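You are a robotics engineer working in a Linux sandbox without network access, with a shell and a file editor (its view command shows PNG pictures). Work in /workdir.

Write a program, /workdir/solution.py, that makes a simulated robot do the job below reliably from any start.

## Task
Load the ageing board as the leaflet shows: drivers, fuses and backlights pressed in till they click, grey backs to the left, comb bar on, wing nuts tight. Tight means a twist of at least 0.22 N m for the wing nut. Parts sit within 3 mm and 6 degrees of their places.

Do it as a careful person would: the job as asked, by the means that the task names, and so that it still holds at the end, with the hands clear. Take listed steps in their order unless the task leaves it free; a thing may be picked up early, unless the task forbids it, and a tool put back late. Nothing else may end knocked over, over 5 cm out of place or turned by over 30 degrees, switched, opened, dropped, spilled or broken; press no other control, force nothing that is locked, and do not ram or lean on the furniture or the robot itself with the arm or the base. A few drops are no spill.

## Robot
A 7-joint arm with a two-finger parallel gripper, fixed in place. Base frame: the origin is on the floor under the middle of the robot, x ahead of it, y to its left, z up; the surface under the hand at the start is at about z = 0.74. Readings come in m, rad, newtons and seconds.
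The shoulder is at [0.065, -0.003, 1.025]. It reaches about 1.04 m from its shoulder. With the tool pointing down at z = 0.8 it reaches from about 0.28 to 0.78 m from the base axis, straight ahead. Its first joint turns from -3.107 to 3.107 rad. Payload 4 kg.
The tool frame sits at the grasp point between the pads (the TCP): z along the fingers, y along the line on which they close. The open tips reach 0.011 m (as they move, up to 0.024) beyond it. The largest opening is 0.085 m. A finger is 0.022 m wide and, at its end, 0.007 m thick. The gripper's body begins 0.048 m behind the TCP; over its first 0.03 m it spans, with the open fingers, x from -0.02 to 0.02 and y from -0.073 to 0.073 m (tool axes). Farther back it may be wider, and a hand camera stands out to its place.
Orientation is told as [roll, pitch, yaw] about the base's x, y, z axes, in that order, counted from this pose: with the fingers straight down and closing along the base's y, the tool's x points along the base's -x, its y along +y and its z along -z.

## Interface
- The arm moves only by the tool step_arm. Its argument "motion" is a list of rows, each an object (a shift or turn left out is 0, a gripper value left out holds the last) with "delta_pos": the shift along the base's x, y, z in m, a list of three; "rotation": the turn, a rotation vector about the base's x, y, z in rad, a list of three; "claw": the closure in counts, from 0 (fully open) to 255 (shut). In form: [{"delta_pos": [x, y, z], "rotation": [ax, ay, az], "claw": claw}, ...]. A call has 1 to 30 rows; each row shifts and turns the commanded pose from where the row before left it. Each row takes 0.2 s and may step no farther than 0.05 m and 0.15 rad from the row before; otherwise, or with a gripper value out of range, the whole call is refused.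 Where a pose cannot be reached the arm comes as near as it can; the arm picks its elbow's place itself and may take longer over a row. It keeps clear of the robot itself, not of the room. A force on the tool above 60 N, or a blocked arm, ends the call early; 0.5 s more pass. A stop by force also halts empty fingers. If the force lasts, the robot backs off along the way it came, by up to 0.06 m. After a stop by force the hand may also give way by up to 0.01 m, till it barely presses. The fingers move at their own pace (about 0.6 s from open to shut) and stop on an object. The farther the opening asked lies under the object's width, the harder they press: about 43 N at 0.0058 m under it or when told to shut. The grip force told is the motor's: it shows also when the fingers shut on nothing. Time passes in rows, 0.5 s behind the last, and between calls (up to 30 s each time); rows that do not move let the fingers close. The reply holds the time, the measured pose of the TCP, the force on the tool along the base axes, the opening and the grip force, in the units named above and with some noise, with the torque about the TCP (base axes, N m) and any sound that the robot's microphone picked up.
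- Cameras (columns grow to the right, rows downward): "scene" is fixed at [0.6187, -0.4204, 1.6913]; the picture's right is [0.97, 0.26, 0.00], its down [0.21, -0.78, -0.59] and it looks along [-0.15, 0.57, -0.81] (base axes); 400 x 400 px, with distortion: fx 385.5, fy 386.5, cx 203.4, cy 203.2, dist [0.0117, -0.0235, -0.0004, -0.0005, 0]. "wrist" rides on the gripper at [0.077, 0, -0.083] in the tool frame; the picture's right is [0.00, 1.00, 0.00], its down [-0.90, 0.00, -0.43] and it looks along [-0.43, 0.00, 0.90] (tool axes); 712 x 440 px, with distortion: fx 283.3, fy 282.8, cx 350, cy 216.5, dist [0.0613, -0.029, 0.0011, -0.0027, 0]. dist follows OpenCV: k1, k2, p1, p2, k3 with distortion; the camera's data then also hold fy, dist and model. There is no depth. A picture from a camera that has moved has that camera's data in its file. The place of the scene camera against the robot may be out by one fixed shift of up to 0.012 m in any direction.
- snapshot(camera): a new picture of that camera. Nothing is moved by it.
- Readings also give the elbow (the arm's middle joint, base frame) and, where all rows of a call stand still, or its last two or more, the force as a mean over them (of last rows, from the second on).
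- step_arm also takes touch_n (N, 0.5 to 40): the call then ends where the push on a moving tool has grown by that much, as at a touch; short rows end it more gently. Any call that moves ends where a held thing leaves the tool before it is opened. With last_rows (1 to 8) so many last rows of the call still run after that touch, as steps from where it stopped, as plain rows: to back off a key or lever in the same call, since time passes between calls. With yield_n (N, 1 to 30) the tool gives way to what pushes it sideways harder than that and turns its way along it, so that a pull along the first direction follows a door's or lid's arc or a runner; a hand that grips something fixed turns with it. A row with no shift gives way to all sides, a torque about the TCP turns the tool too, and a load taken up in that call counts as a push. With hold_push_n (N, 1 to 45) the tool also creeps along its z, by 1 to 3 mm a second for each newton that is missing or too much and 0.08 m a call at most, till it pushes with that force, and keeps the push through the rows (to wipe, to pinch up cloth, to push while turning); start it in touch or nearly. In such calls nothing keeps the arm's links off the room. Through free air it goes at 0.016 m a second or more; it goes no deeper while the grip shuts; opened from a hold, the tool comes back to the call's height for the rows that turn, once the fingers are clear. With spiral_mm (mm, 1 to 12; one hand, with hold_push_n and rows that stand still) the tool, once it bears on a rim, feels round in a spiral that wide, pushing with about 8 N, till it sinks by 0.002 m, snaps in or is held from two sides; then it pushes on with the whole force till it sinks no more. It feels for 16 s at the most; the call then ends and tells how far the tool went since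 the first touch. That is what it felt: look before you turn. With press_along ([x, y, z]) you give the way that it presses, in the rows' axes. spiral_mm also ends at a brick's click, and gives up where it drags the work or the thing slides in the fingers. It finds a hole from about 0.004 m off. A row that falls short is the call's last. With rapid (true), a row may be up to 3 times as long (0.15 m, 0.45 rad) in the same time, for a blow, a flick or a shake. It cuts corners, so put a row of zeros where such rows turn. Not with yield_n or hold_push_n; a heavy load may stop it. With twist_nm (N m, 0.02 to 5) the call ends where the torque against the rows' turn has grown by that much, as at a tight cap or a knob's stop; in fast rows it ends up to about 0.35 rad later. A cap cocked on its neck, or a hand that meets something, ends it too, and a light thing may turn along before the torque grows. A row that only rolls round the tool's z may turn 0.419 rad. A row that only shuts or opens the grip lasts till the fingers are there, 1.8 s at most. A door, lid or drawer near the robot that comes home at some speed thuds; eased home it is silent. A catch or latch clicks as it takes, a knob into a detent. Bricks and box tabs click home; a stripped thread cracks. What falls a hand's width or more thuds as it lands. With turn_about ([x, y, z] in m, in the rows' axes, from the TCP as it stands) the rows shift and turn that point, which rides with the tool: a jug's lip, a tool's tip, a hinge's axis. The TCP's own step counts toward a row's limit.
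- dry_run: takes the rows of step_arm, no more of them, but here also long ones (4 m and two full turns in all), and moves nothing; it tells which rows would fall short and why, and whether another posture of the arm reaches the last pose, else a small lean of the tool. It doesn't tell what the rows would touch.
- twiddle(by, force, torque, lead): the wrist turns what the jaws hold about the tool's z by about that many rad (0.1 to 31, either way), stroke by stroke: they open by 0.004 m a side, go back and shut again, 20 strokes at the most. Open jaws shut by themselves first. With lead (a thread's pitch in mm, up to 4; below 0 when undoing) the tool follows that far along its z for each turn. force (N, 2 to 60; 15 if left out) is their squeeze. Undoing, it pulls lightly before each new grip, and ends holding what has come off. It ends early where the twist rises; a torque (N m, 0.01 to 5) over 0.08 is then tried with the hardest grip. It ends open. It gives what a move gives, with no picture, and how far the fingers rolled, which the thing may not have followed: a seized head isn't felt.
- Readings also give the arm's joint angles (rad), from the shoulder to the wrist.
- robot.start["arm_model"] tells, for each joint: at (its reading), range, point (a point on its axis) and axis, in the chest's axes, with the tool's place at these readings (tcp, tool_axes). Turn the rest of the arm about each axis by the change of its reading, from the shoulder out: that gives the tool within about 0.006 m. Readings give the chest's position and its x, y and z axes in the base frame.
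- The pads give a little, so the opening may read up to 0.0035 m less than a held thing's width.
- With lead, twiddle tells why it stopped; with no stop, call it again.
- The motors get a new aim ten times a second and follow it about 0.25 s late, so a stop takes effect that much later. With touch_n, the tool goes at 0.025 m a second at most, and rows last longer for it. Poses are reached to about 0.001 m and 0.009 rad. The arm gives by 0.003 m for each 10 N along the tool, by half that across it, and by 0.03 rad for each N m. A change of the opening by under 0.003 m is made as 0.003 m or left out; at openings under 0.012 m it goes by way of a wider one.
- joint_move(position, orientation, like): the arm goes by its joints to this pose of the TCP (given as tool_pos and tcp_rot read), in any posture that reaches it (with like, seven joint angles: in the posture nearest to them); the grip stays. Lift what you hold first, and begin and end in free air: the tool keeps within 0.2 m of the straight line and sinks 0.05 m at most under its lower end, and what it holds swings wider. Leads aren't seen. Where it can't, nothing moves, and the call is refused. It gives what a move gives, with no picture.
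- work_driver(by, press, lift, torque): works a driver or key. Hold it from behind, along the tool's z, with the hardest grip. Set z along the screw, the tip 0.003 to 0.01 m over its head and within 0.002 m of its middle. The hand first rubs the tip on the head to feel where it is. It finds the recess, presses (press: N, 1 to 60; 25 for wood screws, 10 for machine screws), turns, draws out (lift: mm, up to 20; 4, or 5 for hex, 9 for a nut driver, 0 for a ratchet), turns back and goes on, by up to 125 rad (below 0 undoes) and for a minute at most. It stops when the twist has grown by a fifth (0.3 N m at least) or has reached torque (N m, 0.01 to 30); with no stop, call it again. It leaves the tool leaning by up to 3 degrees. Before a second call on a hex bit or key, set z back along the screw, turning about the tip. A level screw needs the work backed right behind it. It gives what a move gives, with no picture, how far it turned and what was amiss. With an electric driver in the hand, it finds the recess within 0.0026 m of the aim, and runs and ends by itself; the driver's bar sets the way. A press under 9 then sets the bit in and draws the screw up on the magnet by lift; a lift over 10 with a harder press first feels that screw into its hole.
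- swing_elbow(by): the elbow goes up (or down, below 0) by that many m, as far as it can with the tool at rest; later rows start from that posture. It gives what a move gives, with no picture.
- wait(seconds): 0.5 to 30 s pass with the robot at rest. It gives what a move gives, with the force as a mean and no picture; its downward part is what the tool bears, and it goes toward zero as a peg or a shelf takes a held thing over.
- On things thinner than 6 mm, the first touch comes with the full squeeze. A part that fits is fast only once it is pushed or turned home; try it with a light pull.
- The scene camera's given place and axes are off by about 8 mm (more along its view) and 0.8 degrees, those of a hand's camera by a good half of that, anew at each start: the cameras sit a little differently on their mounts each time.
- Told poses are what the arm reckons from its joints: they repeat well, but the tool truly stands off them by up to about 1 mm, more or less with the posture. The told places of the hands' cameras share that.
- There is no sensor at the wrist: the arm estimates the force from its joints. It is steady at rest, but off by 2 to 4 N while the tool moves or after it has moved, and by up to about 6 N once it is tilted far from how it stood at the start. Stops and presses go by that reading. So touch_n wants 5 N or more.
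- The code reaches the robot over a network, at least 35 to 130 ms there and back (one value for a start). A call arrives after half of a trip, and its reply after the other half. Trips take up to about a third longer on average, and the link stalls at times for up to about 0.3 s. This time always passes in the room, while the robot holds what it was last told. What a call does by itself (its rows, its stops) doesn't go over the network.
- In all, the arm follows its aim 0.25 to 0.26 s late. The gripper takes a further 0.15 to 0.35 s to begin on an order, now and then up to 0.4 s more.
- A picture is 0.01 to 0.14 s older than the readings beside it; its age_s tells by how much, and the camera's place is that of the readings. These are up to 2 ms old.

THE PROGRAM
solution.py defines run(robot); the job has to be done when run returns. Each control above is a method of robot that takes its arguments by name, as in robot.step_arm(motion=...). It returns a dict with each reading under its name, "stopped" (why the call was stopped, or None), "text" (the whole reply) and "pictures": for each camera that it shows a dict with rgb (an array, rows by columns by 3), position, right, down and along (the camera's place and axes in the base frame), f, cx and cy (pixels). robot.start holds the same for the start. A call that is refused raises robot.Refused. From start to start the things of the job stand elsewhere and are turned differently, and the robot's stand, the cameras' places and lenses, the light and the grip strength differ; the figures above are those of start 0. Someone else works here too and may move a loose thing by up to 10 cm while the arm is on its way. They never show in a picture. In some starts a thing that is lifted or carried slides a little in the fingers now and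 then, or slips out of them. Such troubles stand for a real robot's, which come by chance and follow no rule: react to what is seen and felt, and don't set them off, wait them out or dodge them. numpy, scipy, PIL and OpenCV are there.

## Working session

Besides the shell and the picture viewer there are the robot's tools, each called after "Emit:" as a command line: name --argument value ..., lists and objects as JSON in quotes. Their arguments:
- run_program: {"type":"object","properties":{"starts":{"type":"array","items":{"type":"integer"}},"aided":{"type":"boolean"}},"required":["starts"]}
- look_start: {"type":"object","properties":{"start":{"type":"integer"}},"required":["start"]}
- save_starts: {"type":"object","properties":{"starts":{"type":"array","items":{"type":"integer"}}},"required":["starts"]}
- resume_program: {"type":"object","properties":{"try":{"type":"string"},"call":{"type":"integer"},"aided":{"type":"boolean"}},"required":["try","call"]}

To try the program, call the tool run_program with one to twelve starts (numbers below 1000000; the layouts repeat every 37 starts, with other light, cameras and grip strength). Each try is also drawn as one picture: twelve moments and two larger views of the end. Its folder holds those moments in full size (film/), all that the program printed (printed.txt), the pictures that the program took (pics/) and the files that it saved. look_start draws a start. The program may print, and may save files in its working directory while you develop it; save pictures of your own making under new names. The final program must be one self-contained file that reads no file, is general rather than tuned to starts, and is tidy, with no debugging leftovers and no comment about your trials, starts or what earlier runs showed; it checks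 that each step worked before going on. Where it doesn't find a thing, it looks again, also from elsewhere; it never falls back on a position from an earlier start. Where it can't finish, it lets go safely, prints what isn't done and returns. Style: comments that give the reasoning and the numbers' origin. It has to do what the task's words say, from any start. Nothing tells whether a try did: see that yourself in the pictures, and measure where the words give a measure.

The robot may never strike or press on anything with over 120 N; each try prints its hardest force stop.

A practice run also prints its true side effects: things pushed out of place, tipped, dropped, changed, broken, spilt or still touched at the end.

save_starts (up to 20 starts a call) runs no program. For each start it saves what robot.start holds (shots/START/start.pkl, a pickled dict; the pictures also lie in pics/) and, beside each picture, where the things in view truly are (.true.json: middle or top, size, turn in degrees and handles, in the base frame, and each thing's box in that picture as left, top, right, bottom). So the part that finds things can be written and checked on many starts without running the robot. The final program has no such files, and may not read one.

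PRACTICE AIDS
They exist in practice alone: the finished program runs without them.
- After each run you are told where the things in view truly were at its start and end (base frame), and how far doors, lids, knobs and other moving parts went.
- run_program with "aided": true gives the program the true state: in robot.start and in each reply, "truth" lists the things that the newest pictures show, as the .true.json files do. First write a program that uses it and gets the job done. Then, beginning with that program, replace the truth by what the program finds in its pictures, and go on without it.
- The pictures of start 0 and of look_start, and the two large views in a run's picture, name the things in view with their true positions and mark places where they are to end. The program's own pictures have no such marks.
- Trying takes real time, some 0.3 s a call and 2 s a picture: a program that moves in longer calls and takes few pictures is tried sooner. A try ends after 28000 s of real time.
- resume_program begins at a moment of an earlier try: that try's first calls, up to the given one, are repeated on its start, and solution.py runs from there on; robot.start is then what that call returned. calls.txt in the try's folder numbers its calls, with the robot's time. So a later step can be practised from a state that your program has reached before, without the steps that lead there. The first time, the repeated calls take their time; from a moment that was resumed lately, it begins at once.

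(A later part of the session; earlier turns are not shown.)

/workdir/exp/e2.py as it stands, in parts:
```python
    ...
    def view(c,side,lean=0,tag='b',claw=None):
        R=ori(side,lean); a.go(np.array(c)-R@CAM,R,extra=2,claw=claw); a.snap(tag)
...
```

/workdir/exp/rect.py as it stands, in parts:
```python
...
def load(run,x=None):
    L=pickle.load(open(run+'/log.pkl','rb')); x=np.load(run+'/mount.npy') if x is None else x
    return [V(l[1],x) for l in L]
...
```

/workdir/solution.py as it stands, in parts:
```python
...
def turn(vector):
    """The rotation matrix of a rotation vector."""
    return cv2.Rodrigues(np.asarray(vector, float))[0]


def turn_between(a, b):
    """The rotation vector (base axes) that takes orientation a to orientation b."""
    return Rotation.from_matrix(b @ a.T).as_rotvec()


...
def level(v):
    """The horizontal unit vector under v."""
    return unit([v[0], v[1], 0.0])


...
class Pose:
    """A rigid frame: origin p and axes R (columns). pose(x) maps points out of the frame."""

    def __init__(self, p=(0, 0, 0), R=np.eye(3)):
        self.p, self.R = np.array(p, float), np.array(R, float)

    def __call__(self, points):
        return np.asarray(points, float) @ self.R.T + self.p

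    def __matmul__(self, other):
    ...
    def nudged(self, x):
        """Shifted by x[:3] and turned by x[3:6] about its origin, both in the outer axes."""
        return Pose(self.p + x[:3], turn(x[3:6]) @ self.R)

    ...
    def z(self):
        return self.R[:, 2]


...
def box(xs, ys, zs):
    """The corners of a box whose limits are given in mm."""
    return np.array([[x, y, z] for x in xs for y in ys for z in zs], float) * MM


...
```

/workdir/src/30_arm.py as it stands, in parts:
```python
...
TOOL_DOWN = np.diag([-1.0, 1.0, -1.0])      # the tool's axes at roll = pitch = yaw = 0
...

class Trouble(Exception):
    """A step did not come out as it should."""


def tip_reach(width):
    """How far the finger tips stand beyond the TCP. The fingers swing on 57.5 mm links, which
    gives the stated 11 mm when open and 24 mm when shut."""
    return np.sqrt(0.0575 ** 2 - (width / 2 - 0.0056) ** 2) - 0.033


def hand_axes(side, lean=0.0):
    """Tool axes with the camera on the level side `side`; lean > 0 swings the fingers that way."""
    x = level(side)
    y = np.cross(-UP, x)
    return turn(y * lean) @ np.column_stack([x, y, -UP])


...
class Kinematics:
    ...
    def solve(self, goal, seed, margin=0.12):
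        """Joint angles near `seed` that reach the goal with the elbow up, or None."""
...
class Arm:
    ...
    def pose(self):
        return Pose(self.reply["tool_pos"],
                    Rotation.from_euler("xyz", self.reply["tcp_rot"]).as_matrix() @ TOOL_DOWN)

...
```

View /workdir/v/a.png

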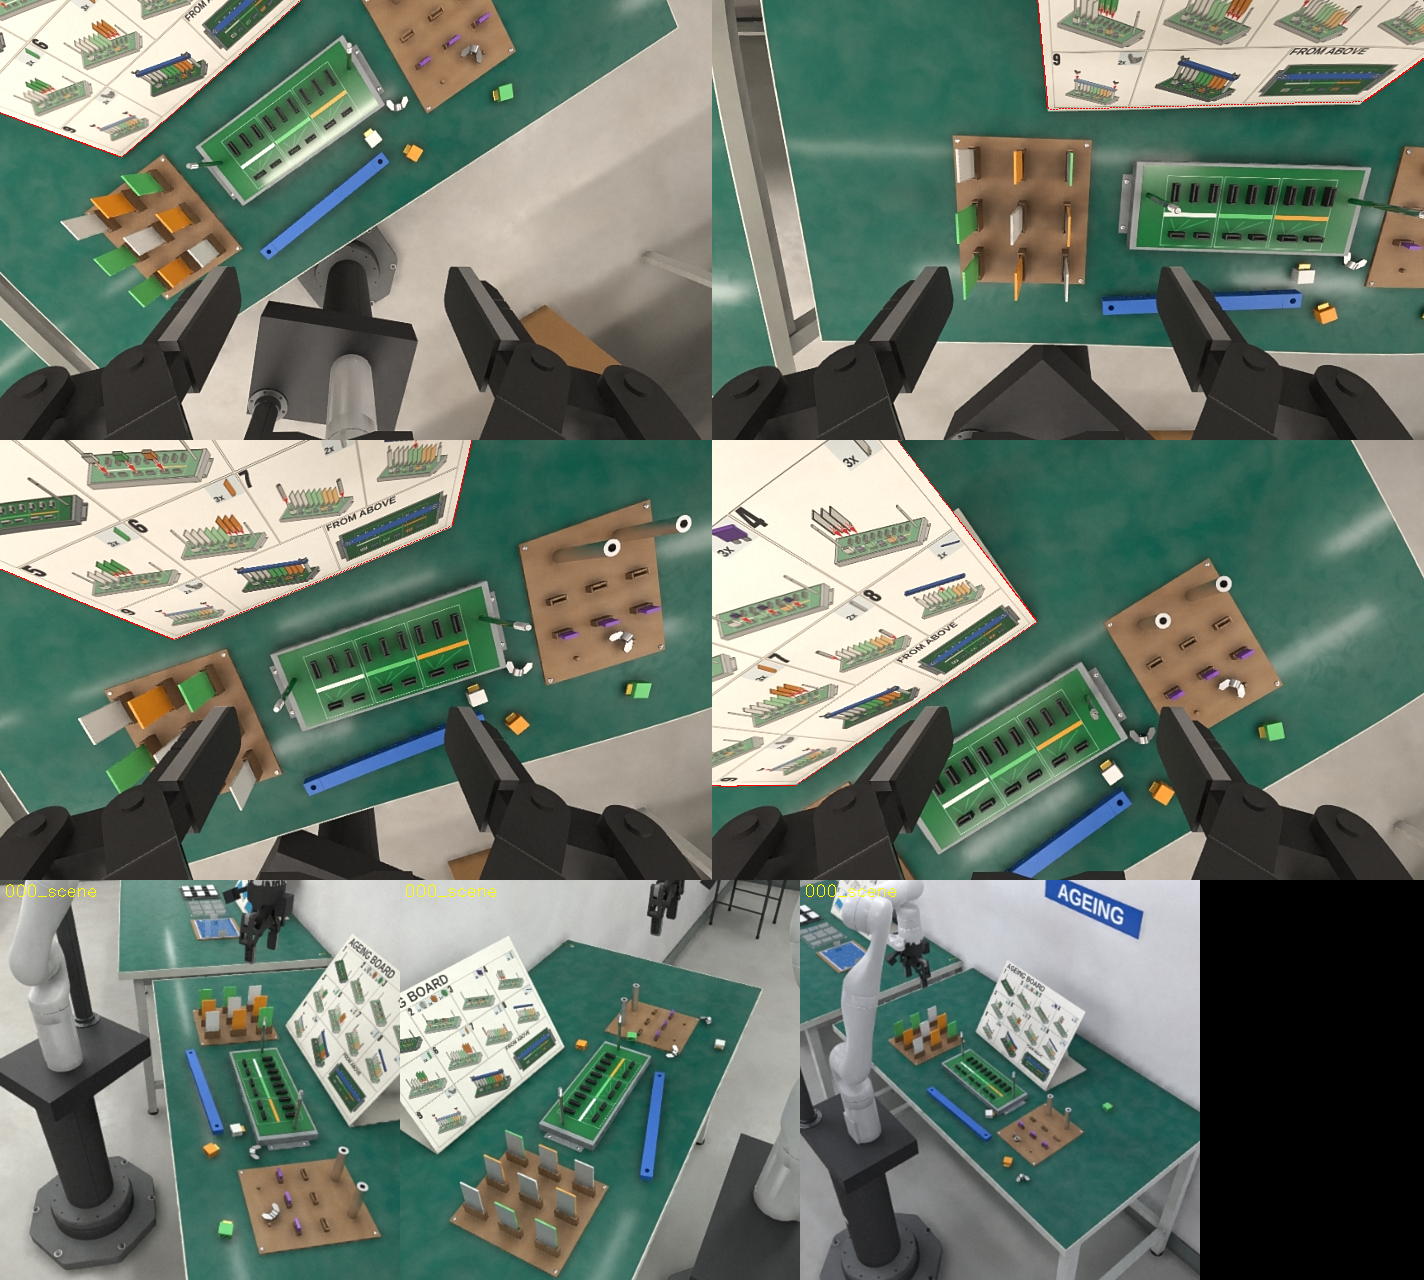

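```bash
cd /workdir && mkdir -p old && cp src/*.py exp/dev.py old/
cat > src/10_geom.py <<'E'
import itertools

import cv2
import numpy as np
from scipy.spatial import ConvexHull
from scipy.spatial.transform import Rotation

MM = 1e-3
DEG = np.pi / 180
EX, EY, UP = np.eye(3)


class Trouble(Exception):
    """A step did not come out as it should."""


# ---------------------------------------------------------------- geometry

def turn(vector):
    """The rotation matrix of a rotation vector."""
    return cv2.Rodrigues(np.asarray(vector, float))[0]


def turn_between(a, b):
    """The rotation vector (base axes) that takes orientation a to orientation b."""
    return Rotation.from_matrix(b @ a.T).as_rotvec()


def turn_onto(a, b):
    """The smallest rotation vector that takes direction a to direction b."""
    across = np.cross(a, b)
    return unit(across) * np.arctan2(np.linalg.norm(across), a @ b)


def unit(v):
    return np.asarray(v, float) / (np.linalg.norm(v) + 1e-12)


def level(v):
    """The horizontal unit vector under v."""
    return unit([v[0], v[1], 0.0])


def heading(angle):
    return np.array([np.cos(angle), np.sin(angle), 0.0])


def bearing(v):
    return float(np.arctan2(v[1], v[0]))


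def span(v):
    """The horizontal length of v, or of each row of v."""
    return np.linalg.norm(np.asarray(v)[..., :2], axis=-1)


def wrap(angle):
    return (angle + np.pi) % (2 * np.pi) - np.pi


def mm(*lengths):
    return np.array(lengths, float) * MM


class Pose:
    """A rigid frame: origin p and axes R (columns). pose(x) maps points out of the frame."""

    def __init__(self, p=(0, 0, 0), R=np.eye(3)):
        self.p, self.R = np.array(p, float), np.array(R, float)
        self.x, self.y, self.z = self.R.T

    def __call__(self, points):
        return np.asarray(points, float) @ self.R.T + self.p

    def __matmul__(self, other):
        return Pose(self(other.p), self.R @ other.R)

    def inv(self):
        return Pose(-self.R.T @ self.p, self.R.T)

    def shifted(self, d):
        return Pose(self.p + d, self.R)

    def raised(self, height):
        return self.shifted(UP * height)

    def nudged(self, x):
        """Shifted by x[:3] and turned by x[3:6] about its origin, both in the outer axes."""
        return Pose(self.p + x[:3], turn(x[3:6]) @ self.R)

    def turned(self, vector, about):
        R = turn(vector)
        return Pose(about + R @ (self.p - about), R @ self.R)

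    @property
    def tilt(self):
        return np.arccos(np.clip(self.z[2], -1, 1))


def flat_pose(p, yaw=0.0):
    return Pose(p, turn(UP * yaw))


def pose_with(R, local, point):
    """The pose with axes R whose own point `local` lies at `point`."""
    return Pose(point - R @ local, R)


def box(xs, ys, zs):
    """The corners of a box whose limits are given in mm."""
    return mm(*itertools.product(xs, ys, zs))


def rod(x, y, zs, radius):
    """The corners of an upright 24-sided prism that stands for a cylinder (mm)."""
    return mm(*[(x + radius * np.cos(a), y + radius * np.sin(a), z) for z in zs for a in np.arange(24) * np.pi / 12])


class Boxes:
    """Oriented boxes, as arrays of their middles, axes and half sizes."""

    def __init__(self, p, R, half):
        self.p, self.R, self.half = p, R, half

    @staticmethod
    def around(*solids):
        """One box along the frame's axes round each list of corners."""
        low, high = (np.array([f(s, axis=0) for s in solids]).reshape(-1, 3) for f in (np.min, np.max))
        return Boxes((low + high) / 2, np.tile(np.eye(3), (len(solids), 1, 1)), (high - low) / 2)

    @staticmethod
    def join(sets):
        sets = [Boxes.around(), *sets]
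        return Boxes(*(np.concatenate([getattr(s, name) for s in sets]) for name in ("p", "R", "half")))

    def __add__(self, other):
        return Boxes.join([self, other])

    def __getitem__(self, index):
        return Boxes(self.p[index], self.R[index], self.half[index])

    def at(self, pose):
        return Boxes(pose(self.p), pose.R @ self.R, self.half)

    def grown(self, margin):
        return Boxes(self.p, self.R, self.half + margin)

    def extent(self):
        """Half sizes along the outer axes."""
        return np.einsum("nij,nj->ni", np.abs(self.R), self.half)

    def corners(self):
        signs = np.array(list(itertools.product((-1, 1), repeat=3)))
        return self.p[:, None] + np.einsum("nij,nkj->nki", self.R, signs * self.half[:, None])

    def planes(self):
        """For each box six rows (normal, offset); inside, normal . point + offset < 0 for all."""
        normals = np.concatenate([self.R, -self.R], axis=2).transpose(0, 2, 1)
        offsets = -np.einsum("nki,ni->nk", normals, self.p) - np.tile(self.half, 2)
        return list(np.concatenate([normals, offsets[..., None]], axis=2))

    def holds(self, points):
        local = np.einsum("nij,mni->mnj", self.R, points[:, None] - self.p)
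        return (np.abs(local) < self.half).all(2).any(1)

    def meets(self, other):
        """Whether any two boxes of the two sets overlap (separating axis test)."""
        i, j = np.nonzero((np.abs(self.p[:, None] - other.p) < self.extent()[:, None] + other.extent()).all(2))
        A, B = self.R[i].transpose(0, 2, 1), other.R[j].transpose(0, 2, 1)
        axes = np.concatenate([A, B, np.cross(A[:, :, None], B[:, None]).reshape(-1, 9, 3)], axis=1)
        apart = np.abs(axes @ (self.p[i] - other.p[j])[..., None])
        room = np.abs(axes @ self.R[i]) @ self.half[i, :, None] + np.abs(axes @ other.R[j]) @ other.half[j, :, None]
        return bool((apart <= room + 1e-9).all(1).any())
E
cat > src/20_fit.py <<'E'


# ---------------------------------------------------------------- pictures and model fitting

class View:
    """One picture, freed of lens distortion, with its camera and the hand's boxes at that time."""

    def __init__(self, picture, hand, gain, mount):
        self.f = np.array([picture["f"], picture.get("fy", picture["f"])], float)
        self.c = np.array([picture["cx"], picture["cy"]], float)
        rgb = np.asarray(picture["rgb"], np.float32)[:, :, :3] * np.float32(gain)
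        self.shape = rgb.shape[:2]
        K = np.array([[self.f[0], 0, self.c[0]], [0, self.f[1], self.c[1]], [0, 0, 1]])
        maps = cv2.initUndistortRectifyMap(K, np.array(picture.get("dist", np.zeros(5)), float), None, K,
                                           self.shape[::-1], cv2.CV_32FC1)
        self.rgb = cv2.GaussianBlur(cv2.remap(rgb, *maps, cv2.INTER_CUBIC, borderMode=cv2.BORDER_REPLICATE),
                                    (0, 0), 0.6)
        self.filled = cv2.remap(np.ones(self.shape, np.uint8), *maps, cv2.INTER_NEAREST)
        axes = np.column_stack([picture["right"], picture["down"], picture["along"]])
        self.told = Pose(picture["position"], Rotation.from_matrix(axes).as_matrix())
        self.pose, self.hand = self.told @ mount, hand

    def lens(self, points):
        """Pixels of points in the camera's frame."""
        return points[..., :2] / np.maximum(points[..., 2:], 1e-3) * self.f + self.c

    def pixels(self, points):
        return self.lens(self.pose.inv()(points))

    def sample(self, px, image, how=cv2.INTER_LINEAR):
        """The image's values at a table of pixels; 0 outside the picture."""
        px = np.clip(px, -9, 9999).astype(np.float32)
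        return cv2.remap(image, px[..., 0], px[..., 1], how)

    def sees(self, px):
        return self.sample(px[None], self.filled, cv2.INTER_NEAREST)[0] > 0

    def paint(self, image, solids, value, rim=0):
        """Fills the outline of each convex solid with `value`, and 2 px either side of it with `rim`."""
        for corners in solids:
            seen = self.pose.inv()(corners)
            front, back = seen[seen[:, 2] > 0.01], seen[seen[:, 2] <= 0.01]
            if len(front):
                cuts = [a + (b - a) * (a[2] - 0.01) / (a[2] - b[2]) for a in front for b in back]
                hull = cv2.convexHull(np.rint(self.lens(np.vstack([front, *cuts]))).astype(np.int32))
                cv2.fillConvexPoly(image, hull, value)
                cv2.polylines(image, [hull], True, rim, 4)


# What tells a solid from its surroundings: weights on red, green and blue whose sum is higher
# inside. ANY takes whatever change of colour is the strongest, LINE a thin bright line.
DARK, GREENER, REDDER = np.array([[-0.25, -0.5, -0.25], [-0.5, 1, -0.5], [1, -1, 0]])
PALER, LINE, ANY = np.array([[0.6, 0.2, 0.2], [0.4, 0.3, 0.3], [0, 0, 0]])


class Model:
    """The edges of a thing, made from convex solids given as (corners, contrast)."""

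    def __init__(self, solids):
        edges, self.planes = [], []
        for corners, contrast in solids:
            hull = ConvexHull(corners)
            normals = hull.equations[:, :3]
            # Shrunk a little, so that a solid does not hide its own edges.
            self.planes.append(np.unique(hull.equations.round(6), axis=0) + [0, 0, 0, 0.15 * MM])
            for face, k in np.ndindex(*hull.neighbors.shape):
                other = hull.neighbors[face, k]
                if face < other and normals[face] @ normals[other] < 0.999:
                    a, b = corners[np.delete(hull.simplices[face], k)]
                    if (b - a) @ np.cross(normals[face], normals[other]) < 0:
                        a, b = b, a         # anticlockwise round the first face
                    edges.append((a, b - a, normals[face], normals[other], contrast))
        self.start, self.run, self.first, self.second, self.contrast = map(np.array, zip(*edges))
        # Sharp edges between two faces in view show too, but with no known sign.
        self.crease = ((self.first * self.second).sum(1) < 0.3) & ~self.contrast.any(1)

    def outline(self, view, pose, screens, spacing):
        """Points on the edges that the view shows, with their directions and contrasts."""
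        eye = pose.inv()(view.pose.p)
        first, second = (((eye - self.start) * normals).sum(1) > 0 for normals in (self.first, self.second))
        shown = np.nonzero((first != second) | (first & self.crease))[0]
        sight = self.start[shown] + self.run[shown] / 2 - eye
        lengths = np.linalg.norm(np.cross(self.run[shown], sight), axis=1) / (sight ** 2).sum(1) * view.f[0]
        ends = np.cumsum(lengths)
        at = np.arange(spacing / 2, ends[-1], spacing)
        k = np.searchsorted(ends, at)
        share, edge = 1 - (ends[k] - at) / lengths[k], shown[k]
        points = self.start[edge] + share[:, None] * self.run[edge]
        # Blur rounds a corner, so the last 1.5 px of a long edge are left out.
        keep = (np.minimum(share, 1 - share) * lengths[k] > 1.5) | (lengths[k] < 8)
        keep &= ~blocked(eye, points, self.planes)
        keep &= ~blocked(view.pose.p, pose(points), (view.hand + screens).planes())
        run = self.run[edge] * np.where(first[edge], 1, -1)[:, None]
        return points[keep], run[keep], self.contrast[edge[keep]]


def blocked(eye, points, solids):
    """Which points are hidden from the eye by convex solids, each given by its planes."""
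    if not solids:
        return np.zeros(len(points), bool)
    planes, starts = np.vstack(solids), np.cumsum([0] + [len(s) for s in solids[:-1]])
    rate = (points - eye) @ planes[:, :3].T + 1e-12
    cut = -(planes[:, :3] @ eye + planes[:, 3]) / rate
    enters = np.maximum.reduceat(np.where(rate < 0, cut, -np.inf), starts, axis=1)
    leaves = np.minimum.reduceat(np.where(rate > 0, cut, np.inf), starts, axis=1)
    return ((enters < leaves) & (enters > 0) & (enters < 1)).any(1)


def find_edges(view, model, pose, screens, reach, spacing):
    """Looks up to `reach` px across the model's outline for the edge that belongs there.

    Returns the outline points where one was found, with their normals and the edges' pixels,
    and the number of outline points in view.
    """
    points, run, weights = model.outline(view, pose, screens, spacing)
    px = view.pixels(pose(points))
    along = view.pixels(pose(points + 1e-3 * run)) - px
    along /= np.linalg.norm(along, axis=1, keepdims=True) + 1e-12
    normal = np.column_stack([-along[:, 1], along[:, 0]])
    ok = view.sees(px + (reach + 2) * normal) & view.sees(px - (reach + 2) * normal) if len(px) else []
    points, weights, px, along, normal = (a[ok] for a in (points, weights, px, along, normal))
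    if not len(px):
        return (points, normal, px), 0
    steps = np.arange(-reach - 2, reach + 2.01, 0.5)
    across = px[:, None] + steps[None, :, None] * normal[:, None]
    colour = np.mean([view.sample(across + s * along[:, None], view.rgb) for s in (-1, 0, 1)], axis=0)
    drop = (colour[:, 2:-6] + colour[:, 3:-5] - colour[:, 5:-3] - colour[:, 6:-2]) / 3
    ridge = colour[:, 4:-4] - (colour[:, 1:-7] + colour[:, 7:-1]) / 2
    score = np.einsum("nsc,nc->ns", np.where((weights == LINE).all(1)[:, None, None], ridge, drop), weights)
    score = np.where(weights.any(1)[:, None], score, np.linalg.norm(drop, axis=2) / np.sqrt(2))
    steps = steps[4:-4]
    peak = np.zeros_like(score)
    peak[:, 1:-1] = score[:, 1:-1] * ((score[:, 1:-1] >= score[:, :-2]) & (score[:, 1:-1] > score[:, 2:]))
    # Of several edges the nearer one wins, unless the other is much the stronger.
    best = np.clip(np.argmax(np.sqrt(np.maximum(peak, 0)) * (1 - 0.5 * (steps / reach) ** 2), axis=1),
                   1, len(steps) - 2)
    n = np.arange(len(px))
    before, top, after = score[n, best - 1], score[n, best], score[n, best + 1]
    offset = steps[best] + 0.25 * np.clip((before - after) / np.minimum(before - 2 * top + after, -1e-6), -1, 1)
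    ok = peak[n, best] > 4      # grey levels per px; the grain stays under 3
    return (points[ok], normal[ok], (px + offset[:, None] * normal)[ok]), len(px)


def fit(views, model, place, sigma, reaches, screens=Boxes.around(), spacing=3.0):
    """Fits the numbers x of place(x, k), the model's pose for view k, to the pictures' edges.

    sigma is how far each number is expected to lie from 0; `screens` may hide the model.
    Returns x and the share of the visible outline that ends within 1 px of an edge.
    """
    sigma = np.asarray(sigma, float)
    x, share = np.zeros(len(sigma)), 0.0
    for reach in reaches:
        found = [find_edges(v, model, place(x, k), screens, reach, spacing) for k, v in enumerate(views)]

        def misses(x):
            return np.concatenate([((views[k].pixels(place(x, k)(points)) - edge) * normal).sum(1)
                                   for k, ((points, normal, edge), _) in enumerate(found)])

        miss = misses(x)
        if len(miss) < 8:
            return x, 0.0
        slope = np.column_stack([(misses(x + d) - miss) / 0.01 for d in np.diag(sigma * 0.01)])
        step = np.zeros(len(x))
        for scale in np.geomspace(reach / 2, max(reach / 8, 0.4), 6):
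            # Cauchy weights drop edges that belong to something else. Neighbouring points
            # share their errors, so each counts as if good to 1 px only.
            weight = 1 / (1 + ((miss + slope @ step) / scale) ** 2)
            step = -np.linalg.solve(slope.T @ (slope * weight[:, None]) + np.eye(len(x)),
                                    slope.T @ (miss * weight) + x / sigma)
        x = x + step * sigma
        share = (np.abs(miss + slope @ step) < 1).sum() / sum(n for _, n in found)
    return x, share


def fit_pose(views, model, guess, shift, swing, reaches, pivot=np.zeros(3), axes=np.eye(3), **options):
    """Fits a model's pose. It is expected within `shift` (mm) of the guess along the given axes,
    and within `swing` (degrees) about them, turning on the model's point `pivot`."""
    about = guess(pivot)

    def place(x, _=None):
        return guess.turned(axes @ x[3:], about).shifted(axes @ x[:3])

    x, share = fit(views, model, place, np.concatenate([mm(*shift), np.multiply(swing, DEG)]), reaches, **options)
    return place(x), share
E
cat > src/40_things.py <<'E'


# ---------------------------------------------------------------- the things of the job
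# All sizes are in mm, measured in the hand camera's pictures by fitting these same models.
# A fixture's frame lies in the middle of its top, with x to the right and y away from the robot.

COLOURS = ("white", "green", "orange")      # the leaflet's order
ZONES = (-78, 0, 78)
CARD_SOCKETS = [x + dx for x in ZONES for dx in (-26, 0, 26)]
STUDS = (-140, 140)
BOARD_HEIGHT, PLATE_HEIGHT = 21.5, 4        # of the tops over the table
SOCKET_HEIGHT, STUD_HEIGHT = 10, 106


def centred(x, y, half_x, half_y, zs):
    return box((x - half_x, x + half_x), (y - half_y, y + half_y), zs)


class Fixture:
    """A thing that stays put: its model, the box it stands on, and the boxes of what stands on that."""

    def __init__(self, marks, base, fittings):
        self.model, self.base, self.fittings = Model(marks), Boxes.around(base), Boxes.around(*fittings)


SOCKETS = ([centred(x - 17, -37, 11.3, 3.15, (0, SOCKET_HEIGHT)) for x in ZONES]
           + [centred(x + 19, -37, 10.5, 2.85, (0, SOCKET_HEIGHT)) for x in ZONES]
           + [centred(x, 23, 4.1, 13.3, (0, SOCKET_HEIGHT)) for x in CARD_SOCKETS])
STRIPES = [centred(x, -9.1, 37, 3.1, (-0.02, 0)) for x in ZONES]
PRINT = centred(0, 0, 150, 60, (-0.02, 0))
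BOARD = Fixture([(s, DARK) for s in SOCKETS] + [(PRINT, GREENER)]
                + [(centred(x, -5, 37.25, 50.9, (-0.02, 0)), LINE) for x in ZONES],
                centred(0, 0, 159, 65, (-BOARD_HEIGHT, 0)),
                SOCKETS + [rod(x, 18, (0, STUD_HEIGHT), 4) for x in STUDS]
                + [centred(x, 0, 10, 40, (-BOARD_HEIGHT, -15)) for x in (-166, 166)])      # its feet

PLATE_TOP, RACK_TOP = centred(0, 0, 87.85, 107.3, (-PLATE_HEIGHT, 0)), centred(0, 0, 97.8, 111.8, (-PLATE_HEIGHT, 0))
FUSE_HOLDERS, TUBE_PLACES = [(x, -30.6) for x in (-55, 0, 55)], [(x, 74.4) for x in (-40, 40)]
CARD_HOLDERS = list(itertools.product((65, 0, -65), (-75, 0, 75)))
PLATE = Fixture([(PLATE_TOP, REDDER)], PLATE_TOP,
                [centred(x, y, 11.8, 3.7, (0, 10)) for x in (-55, 0, 55) for y in (18, -30.6)]
                + [rod(x, -77.5, (0, 5), 3.5) for x in (-40, 40)]                           # pegs
                + [rod(x, y, (0, 2), 4) for x in (-80, 80) for y in (-99, 99)])             # screws
RACK = Fixture([(RACK_TOP, REDDER)], RACK_TOP,
               [centred(x, y, 5.2, 22.7, (0, 24.5)) for x, y in CARD_HOLDERS]
               + [rod(x, y, (0, 2), 4) for x in (-90, 90) for y in (-104, 104)])

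# The leaflet is an A3 panel that leans back by 30 degrees on a flat foot. Its frame lies on the
# table under the middle of its lower edge.
PANEL = Boxes.around(box((-211, 211), (0, 300), (-6, 0))).at(Pose(mm(0, 0, 5), turn(EX * 60 * DEG)))
LEAFLET = Model([(PANEL.corners()[0], PALER)])
LEAFLET_BOXES = PANEL + Boxes.around(box((-211, 211), (0, 200), (0, 6)))


class Kind:
    """A kind of part. Its frame has the origin under its foot, z up as it is fitted, x its long way.

    grips: (axis to close along, width, point to hold, how far the pads may reach past that point).
    rests: the turns from upright (rotation vectors in degrees) in which it can lie on a flat top.
    twins: the number of turns about z that leave it the same.
    slant: how far from its z the hand may point when it is fitted, in degrees.
    """

    def __init__(self, name, solids, grips, rests, twins, slant):
        self.name, self.slant = name, slant * DEG
        self.model, self.boxes = Model([(s, ANY) for s in solids]), Boxes.around(*solids)
        self.corners = np.vstack(solids)
        self.middle = (self.corners.min(0) + self.corners.max(0)) / 2
        self.grips = [(axis, width * MM, mm(*point), bite * MM) for axis, width, point, bite in grips]
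        self.rests = [turn(np.multiply(r, DEG)) for r in rests]
        self.twins = [flat_pose((0, 0, 0), a) for a in np.arange(twins) * 2 * np.pi / twins]

    def resting(self, R, point):
        """The pose with axes R that has its middle over `point` and its lowest corner level with it."""
        return pose_with(R, self.middle, point - UP * ((self.corners - self.middle) @ R[2]).min())


WING = [(8.1, 2.4), (12.15, 3.3), (18.8, 13.1), (17.6, 20.2), (12.3, 20.2), (6.9, 11.65)]
DRIVER = Kind("driver", [centred(0, 0, 11.8, 6.75, (8.1, 29.8)), centred(0, 0, 8, 0.6, (0, 8.1))],
              [(EX, 24, (0, 0, 20), 9), (EY, 14, (0, 0, 20), 9), (UP, 30, (0, 0, 15), 6)],
              [(90, 0, 0), (0, 90, 0), (180, 0, 0)], twins=2, slant=60)
FUSE = Kind("fuse", [centred(0, 0, 9.5, 2.5, (7, 20)), centred(0, 0, 7.3, 0.4, (0, 7))],
            [(EY, 5, (0, 0, 15.5), 5.5), (EX, 19, (0, 0, 14.5), 4)],
            [(90, 0, 0), (0, 90, 0), (180, 0, 0)], twins=2, slant=60)
# A backlight's grey back is on its +y side; its tab is 5 mm off the middle, so it has no twin.
CARD = Kind("backlight", [centred(0, 0, 19, 1.5, (8, 85)), centred(5, 0, 10, 0.6, (0, 8))],
            [(EX, 38, (0, 0, 76), 8), (EY, 3, (0, 0, 76), 7)],
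            [(90, 0, 0), (-90, 0, 0)], twins=1, slant=75)
TUBE = Kind("spacer tube", [rod(0, 0, (0, 82), 9)], [(EX, 18, (0, 0, 72), 8)],
            [(0, 0, 0), (90, 0, 0)], twins=12, slant=75)
BAR = Kind("comb bar", [centred(0, 0, 153, 12, (0, 14))], [(EY, 24, (0, 0, 10.5), 3.5)],
           [(0, 0, 0)], twins=2, slant=25)
NUT = Kind("wing nut", [rod(0, 0, (0, 10.4), 8)] + [mm(*[(s * x, y, z) for x, z in WING for y in (-2, 2)])
                                                     for s in (-1, 1)],
           [(EX, 37.6, (0, 0, 14.5), 8)],
           [(0, 0, 0), (90, 0, 0), (121.4, 0, 0), (180, 0, 0)], twins=2, slant=3)


class Part:
    def __init__(self, kind, colour, pose=None):
        self.kind, self.colour, self.pose = kind, colour, pose
        self.fitted = False

    @property
    def middle(self):
        return self.pose(self.kind.middle)

    def __str__(self):
        return f"{self.colour} {self.kind.name}"
E
python3 - <<'E'
import re
s=open('/workdir/src/30_arm.py').read()
s=s.replace('''class Trouble(Exception):
    """A step did not come out as it should."""


''','')
s=s.replace('''def hand_axes(''','''def hand_boxes(width):
    """The hand in the tool frame: pads, two steps for the slanting links behind each, the upper
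    links; then the gripper's body, the wrist, the camera, and the arm's own camera housing."""
    y, tip = width / 2 / MM, tip_reach(width) / MM
    fingers = [box((-x, x), (s * (y + inner), s * (y + outer)), (back, front)) for s in (-1, 1)
               for x, inner, outer, back, front in ((11, 0, 7.5, tip - 38, tip), (12, 3, 16, tip - 26, tip - 16),
                                                    (13, 3, 25, tip - 38, tip - 26), (20, 1, 34, -48, tip - 38))]
    return Boxes.around(*fingers, box((-20, 20), (-73, 73), (-78, -48)), box((-46, 46), (-46, 46), (-360, -78)),
                        box((40, 102), (-25, 25), (-112, -60)), box((40, 86), (-45, 45), (-190, -135)))


def hand_axes(''',1)
open('/workdir/src/30_arm.py','w').write(s)
E
cat > exp/dev.py <<'E'
import pickle,glob,sys,time
for f in sorted(glob.glob('/workdir/src/*.py')): exec(compile(open(f).read(),f,'exec'))
np.set_printoptions(suppress=True,linewidth=170,precision=3)
def loadlog(run): return pickle.load(open(f'/workdir/runs/{run}/log.pkl','rb'))
def rpose(r): return Pose(r['tool_pos'],Rotation.from_euler('xyz',r['tcp_rot']).as_matrix()@TOOL_DOWN)
def mkview(l,gain=1,mount=Pose()): return View(l[1],hand_boxes(l[2]['width'])[:9].at(rpose(l[2])),gain,mount)
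def draw(view,model,pose,s=2,crop=None,col=(0,0,255),im=None,screens=Boxes.around(),mid=None):
    if im is None: im=cv2.resize(np.clip(view.rgb[:,:,::-1],0,255).astype('u1'),None,fx=s,fy=s,interpolation=cv2.INTER_CUBIC)
    pts,_,_=model.outline(view,pose,screens,1.0)
    for p in view.pixels(pose(pts)):
        q=np.rint((p+0.5)*s-0.5).astype(int)
        if 0<=q[0]<im.shape[1] and 0<=q[1]<im.shape[0]: im[q[1],q[0]]=col
    if crop:
        c=(view.pixels(pose(model.start.mean(0) if mid is None else mid))*s).astype(int); im=cv2.copyMakeBorder(im,crop,crop,crop,crop,0)
        c=np.clip(c,0,[im.shape[1]-2*crop,im.shape[0]-2*crop]); im=im[c[1]:c[1]+2*crop,c[0]:c[0]+2*crop]
    return im
def montage(ims,cols,out='/workdir/v/a.png'):
    ims=[cv2.cvtColor(i,cv2.COLOR_GRAY2BGR) if i.ndim==2 else i for i in ims]
    h=max(i.shape[0] for i in ims); w=max(i.shape[1] for i in ims)
    ims=[cv2.copyMakeBorder(i,0,h-i.shape[0],0,w-i.shape[1],0) for i in ims]
    cols=min(cols,len(ims))
    while len(ims)%cols: ims.append(np.zeros_like(ims[0]))
    cv2.imwrite(out,np.vstack([np.hstack(ims[i:i+cols]) for i in range(0,len(ims),cols)]))
def pp(P): return '%s %s'%(np.round(P.p*1e3,1),np.round(Rotation.from_matrix(P.R).as_euler('ZYX',degrees=True),1))
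import warnings; warnings.filterwarnings('ignore',message='Gimbal')
E
python3 - <<'E'
exec(open('/workdir/exp/dev.py').read())
L=loadlog('005_start6'); m=np.load('/workdir/runs/005_start6/mount2.npy')
Vs=[mkview(L[i],1,Pose().nudged(m)) for i in (1,2,3,5,7,8,10)]
t=time.time(); P,sh=fit_pose(Vs,BOARD.model,flat_pose([0.493,-0.103,0.76],-1.56),(5,5,3),(.5,.5,2),(8,5,3,2,2),spacing=5); print(pp(P),sh,time.time()-t)
L9=loadlog('009_start6'); v=mkview(L9[18],1,Pose().nudged(m))
im=draw(v,BOARD.model,P,2); H=Model([(c,ANY) for c in v.hand.corners()]); v.hand=Boxes.around(); im=draw(v,H,Pose(),2,im=im,col=(0,255,255))
montage([im],1)
E
```

```text
[490.2 -99.9 761.4] [-90.  -0.  -0.] 0.8830782312925171 0.17255020141601562
```

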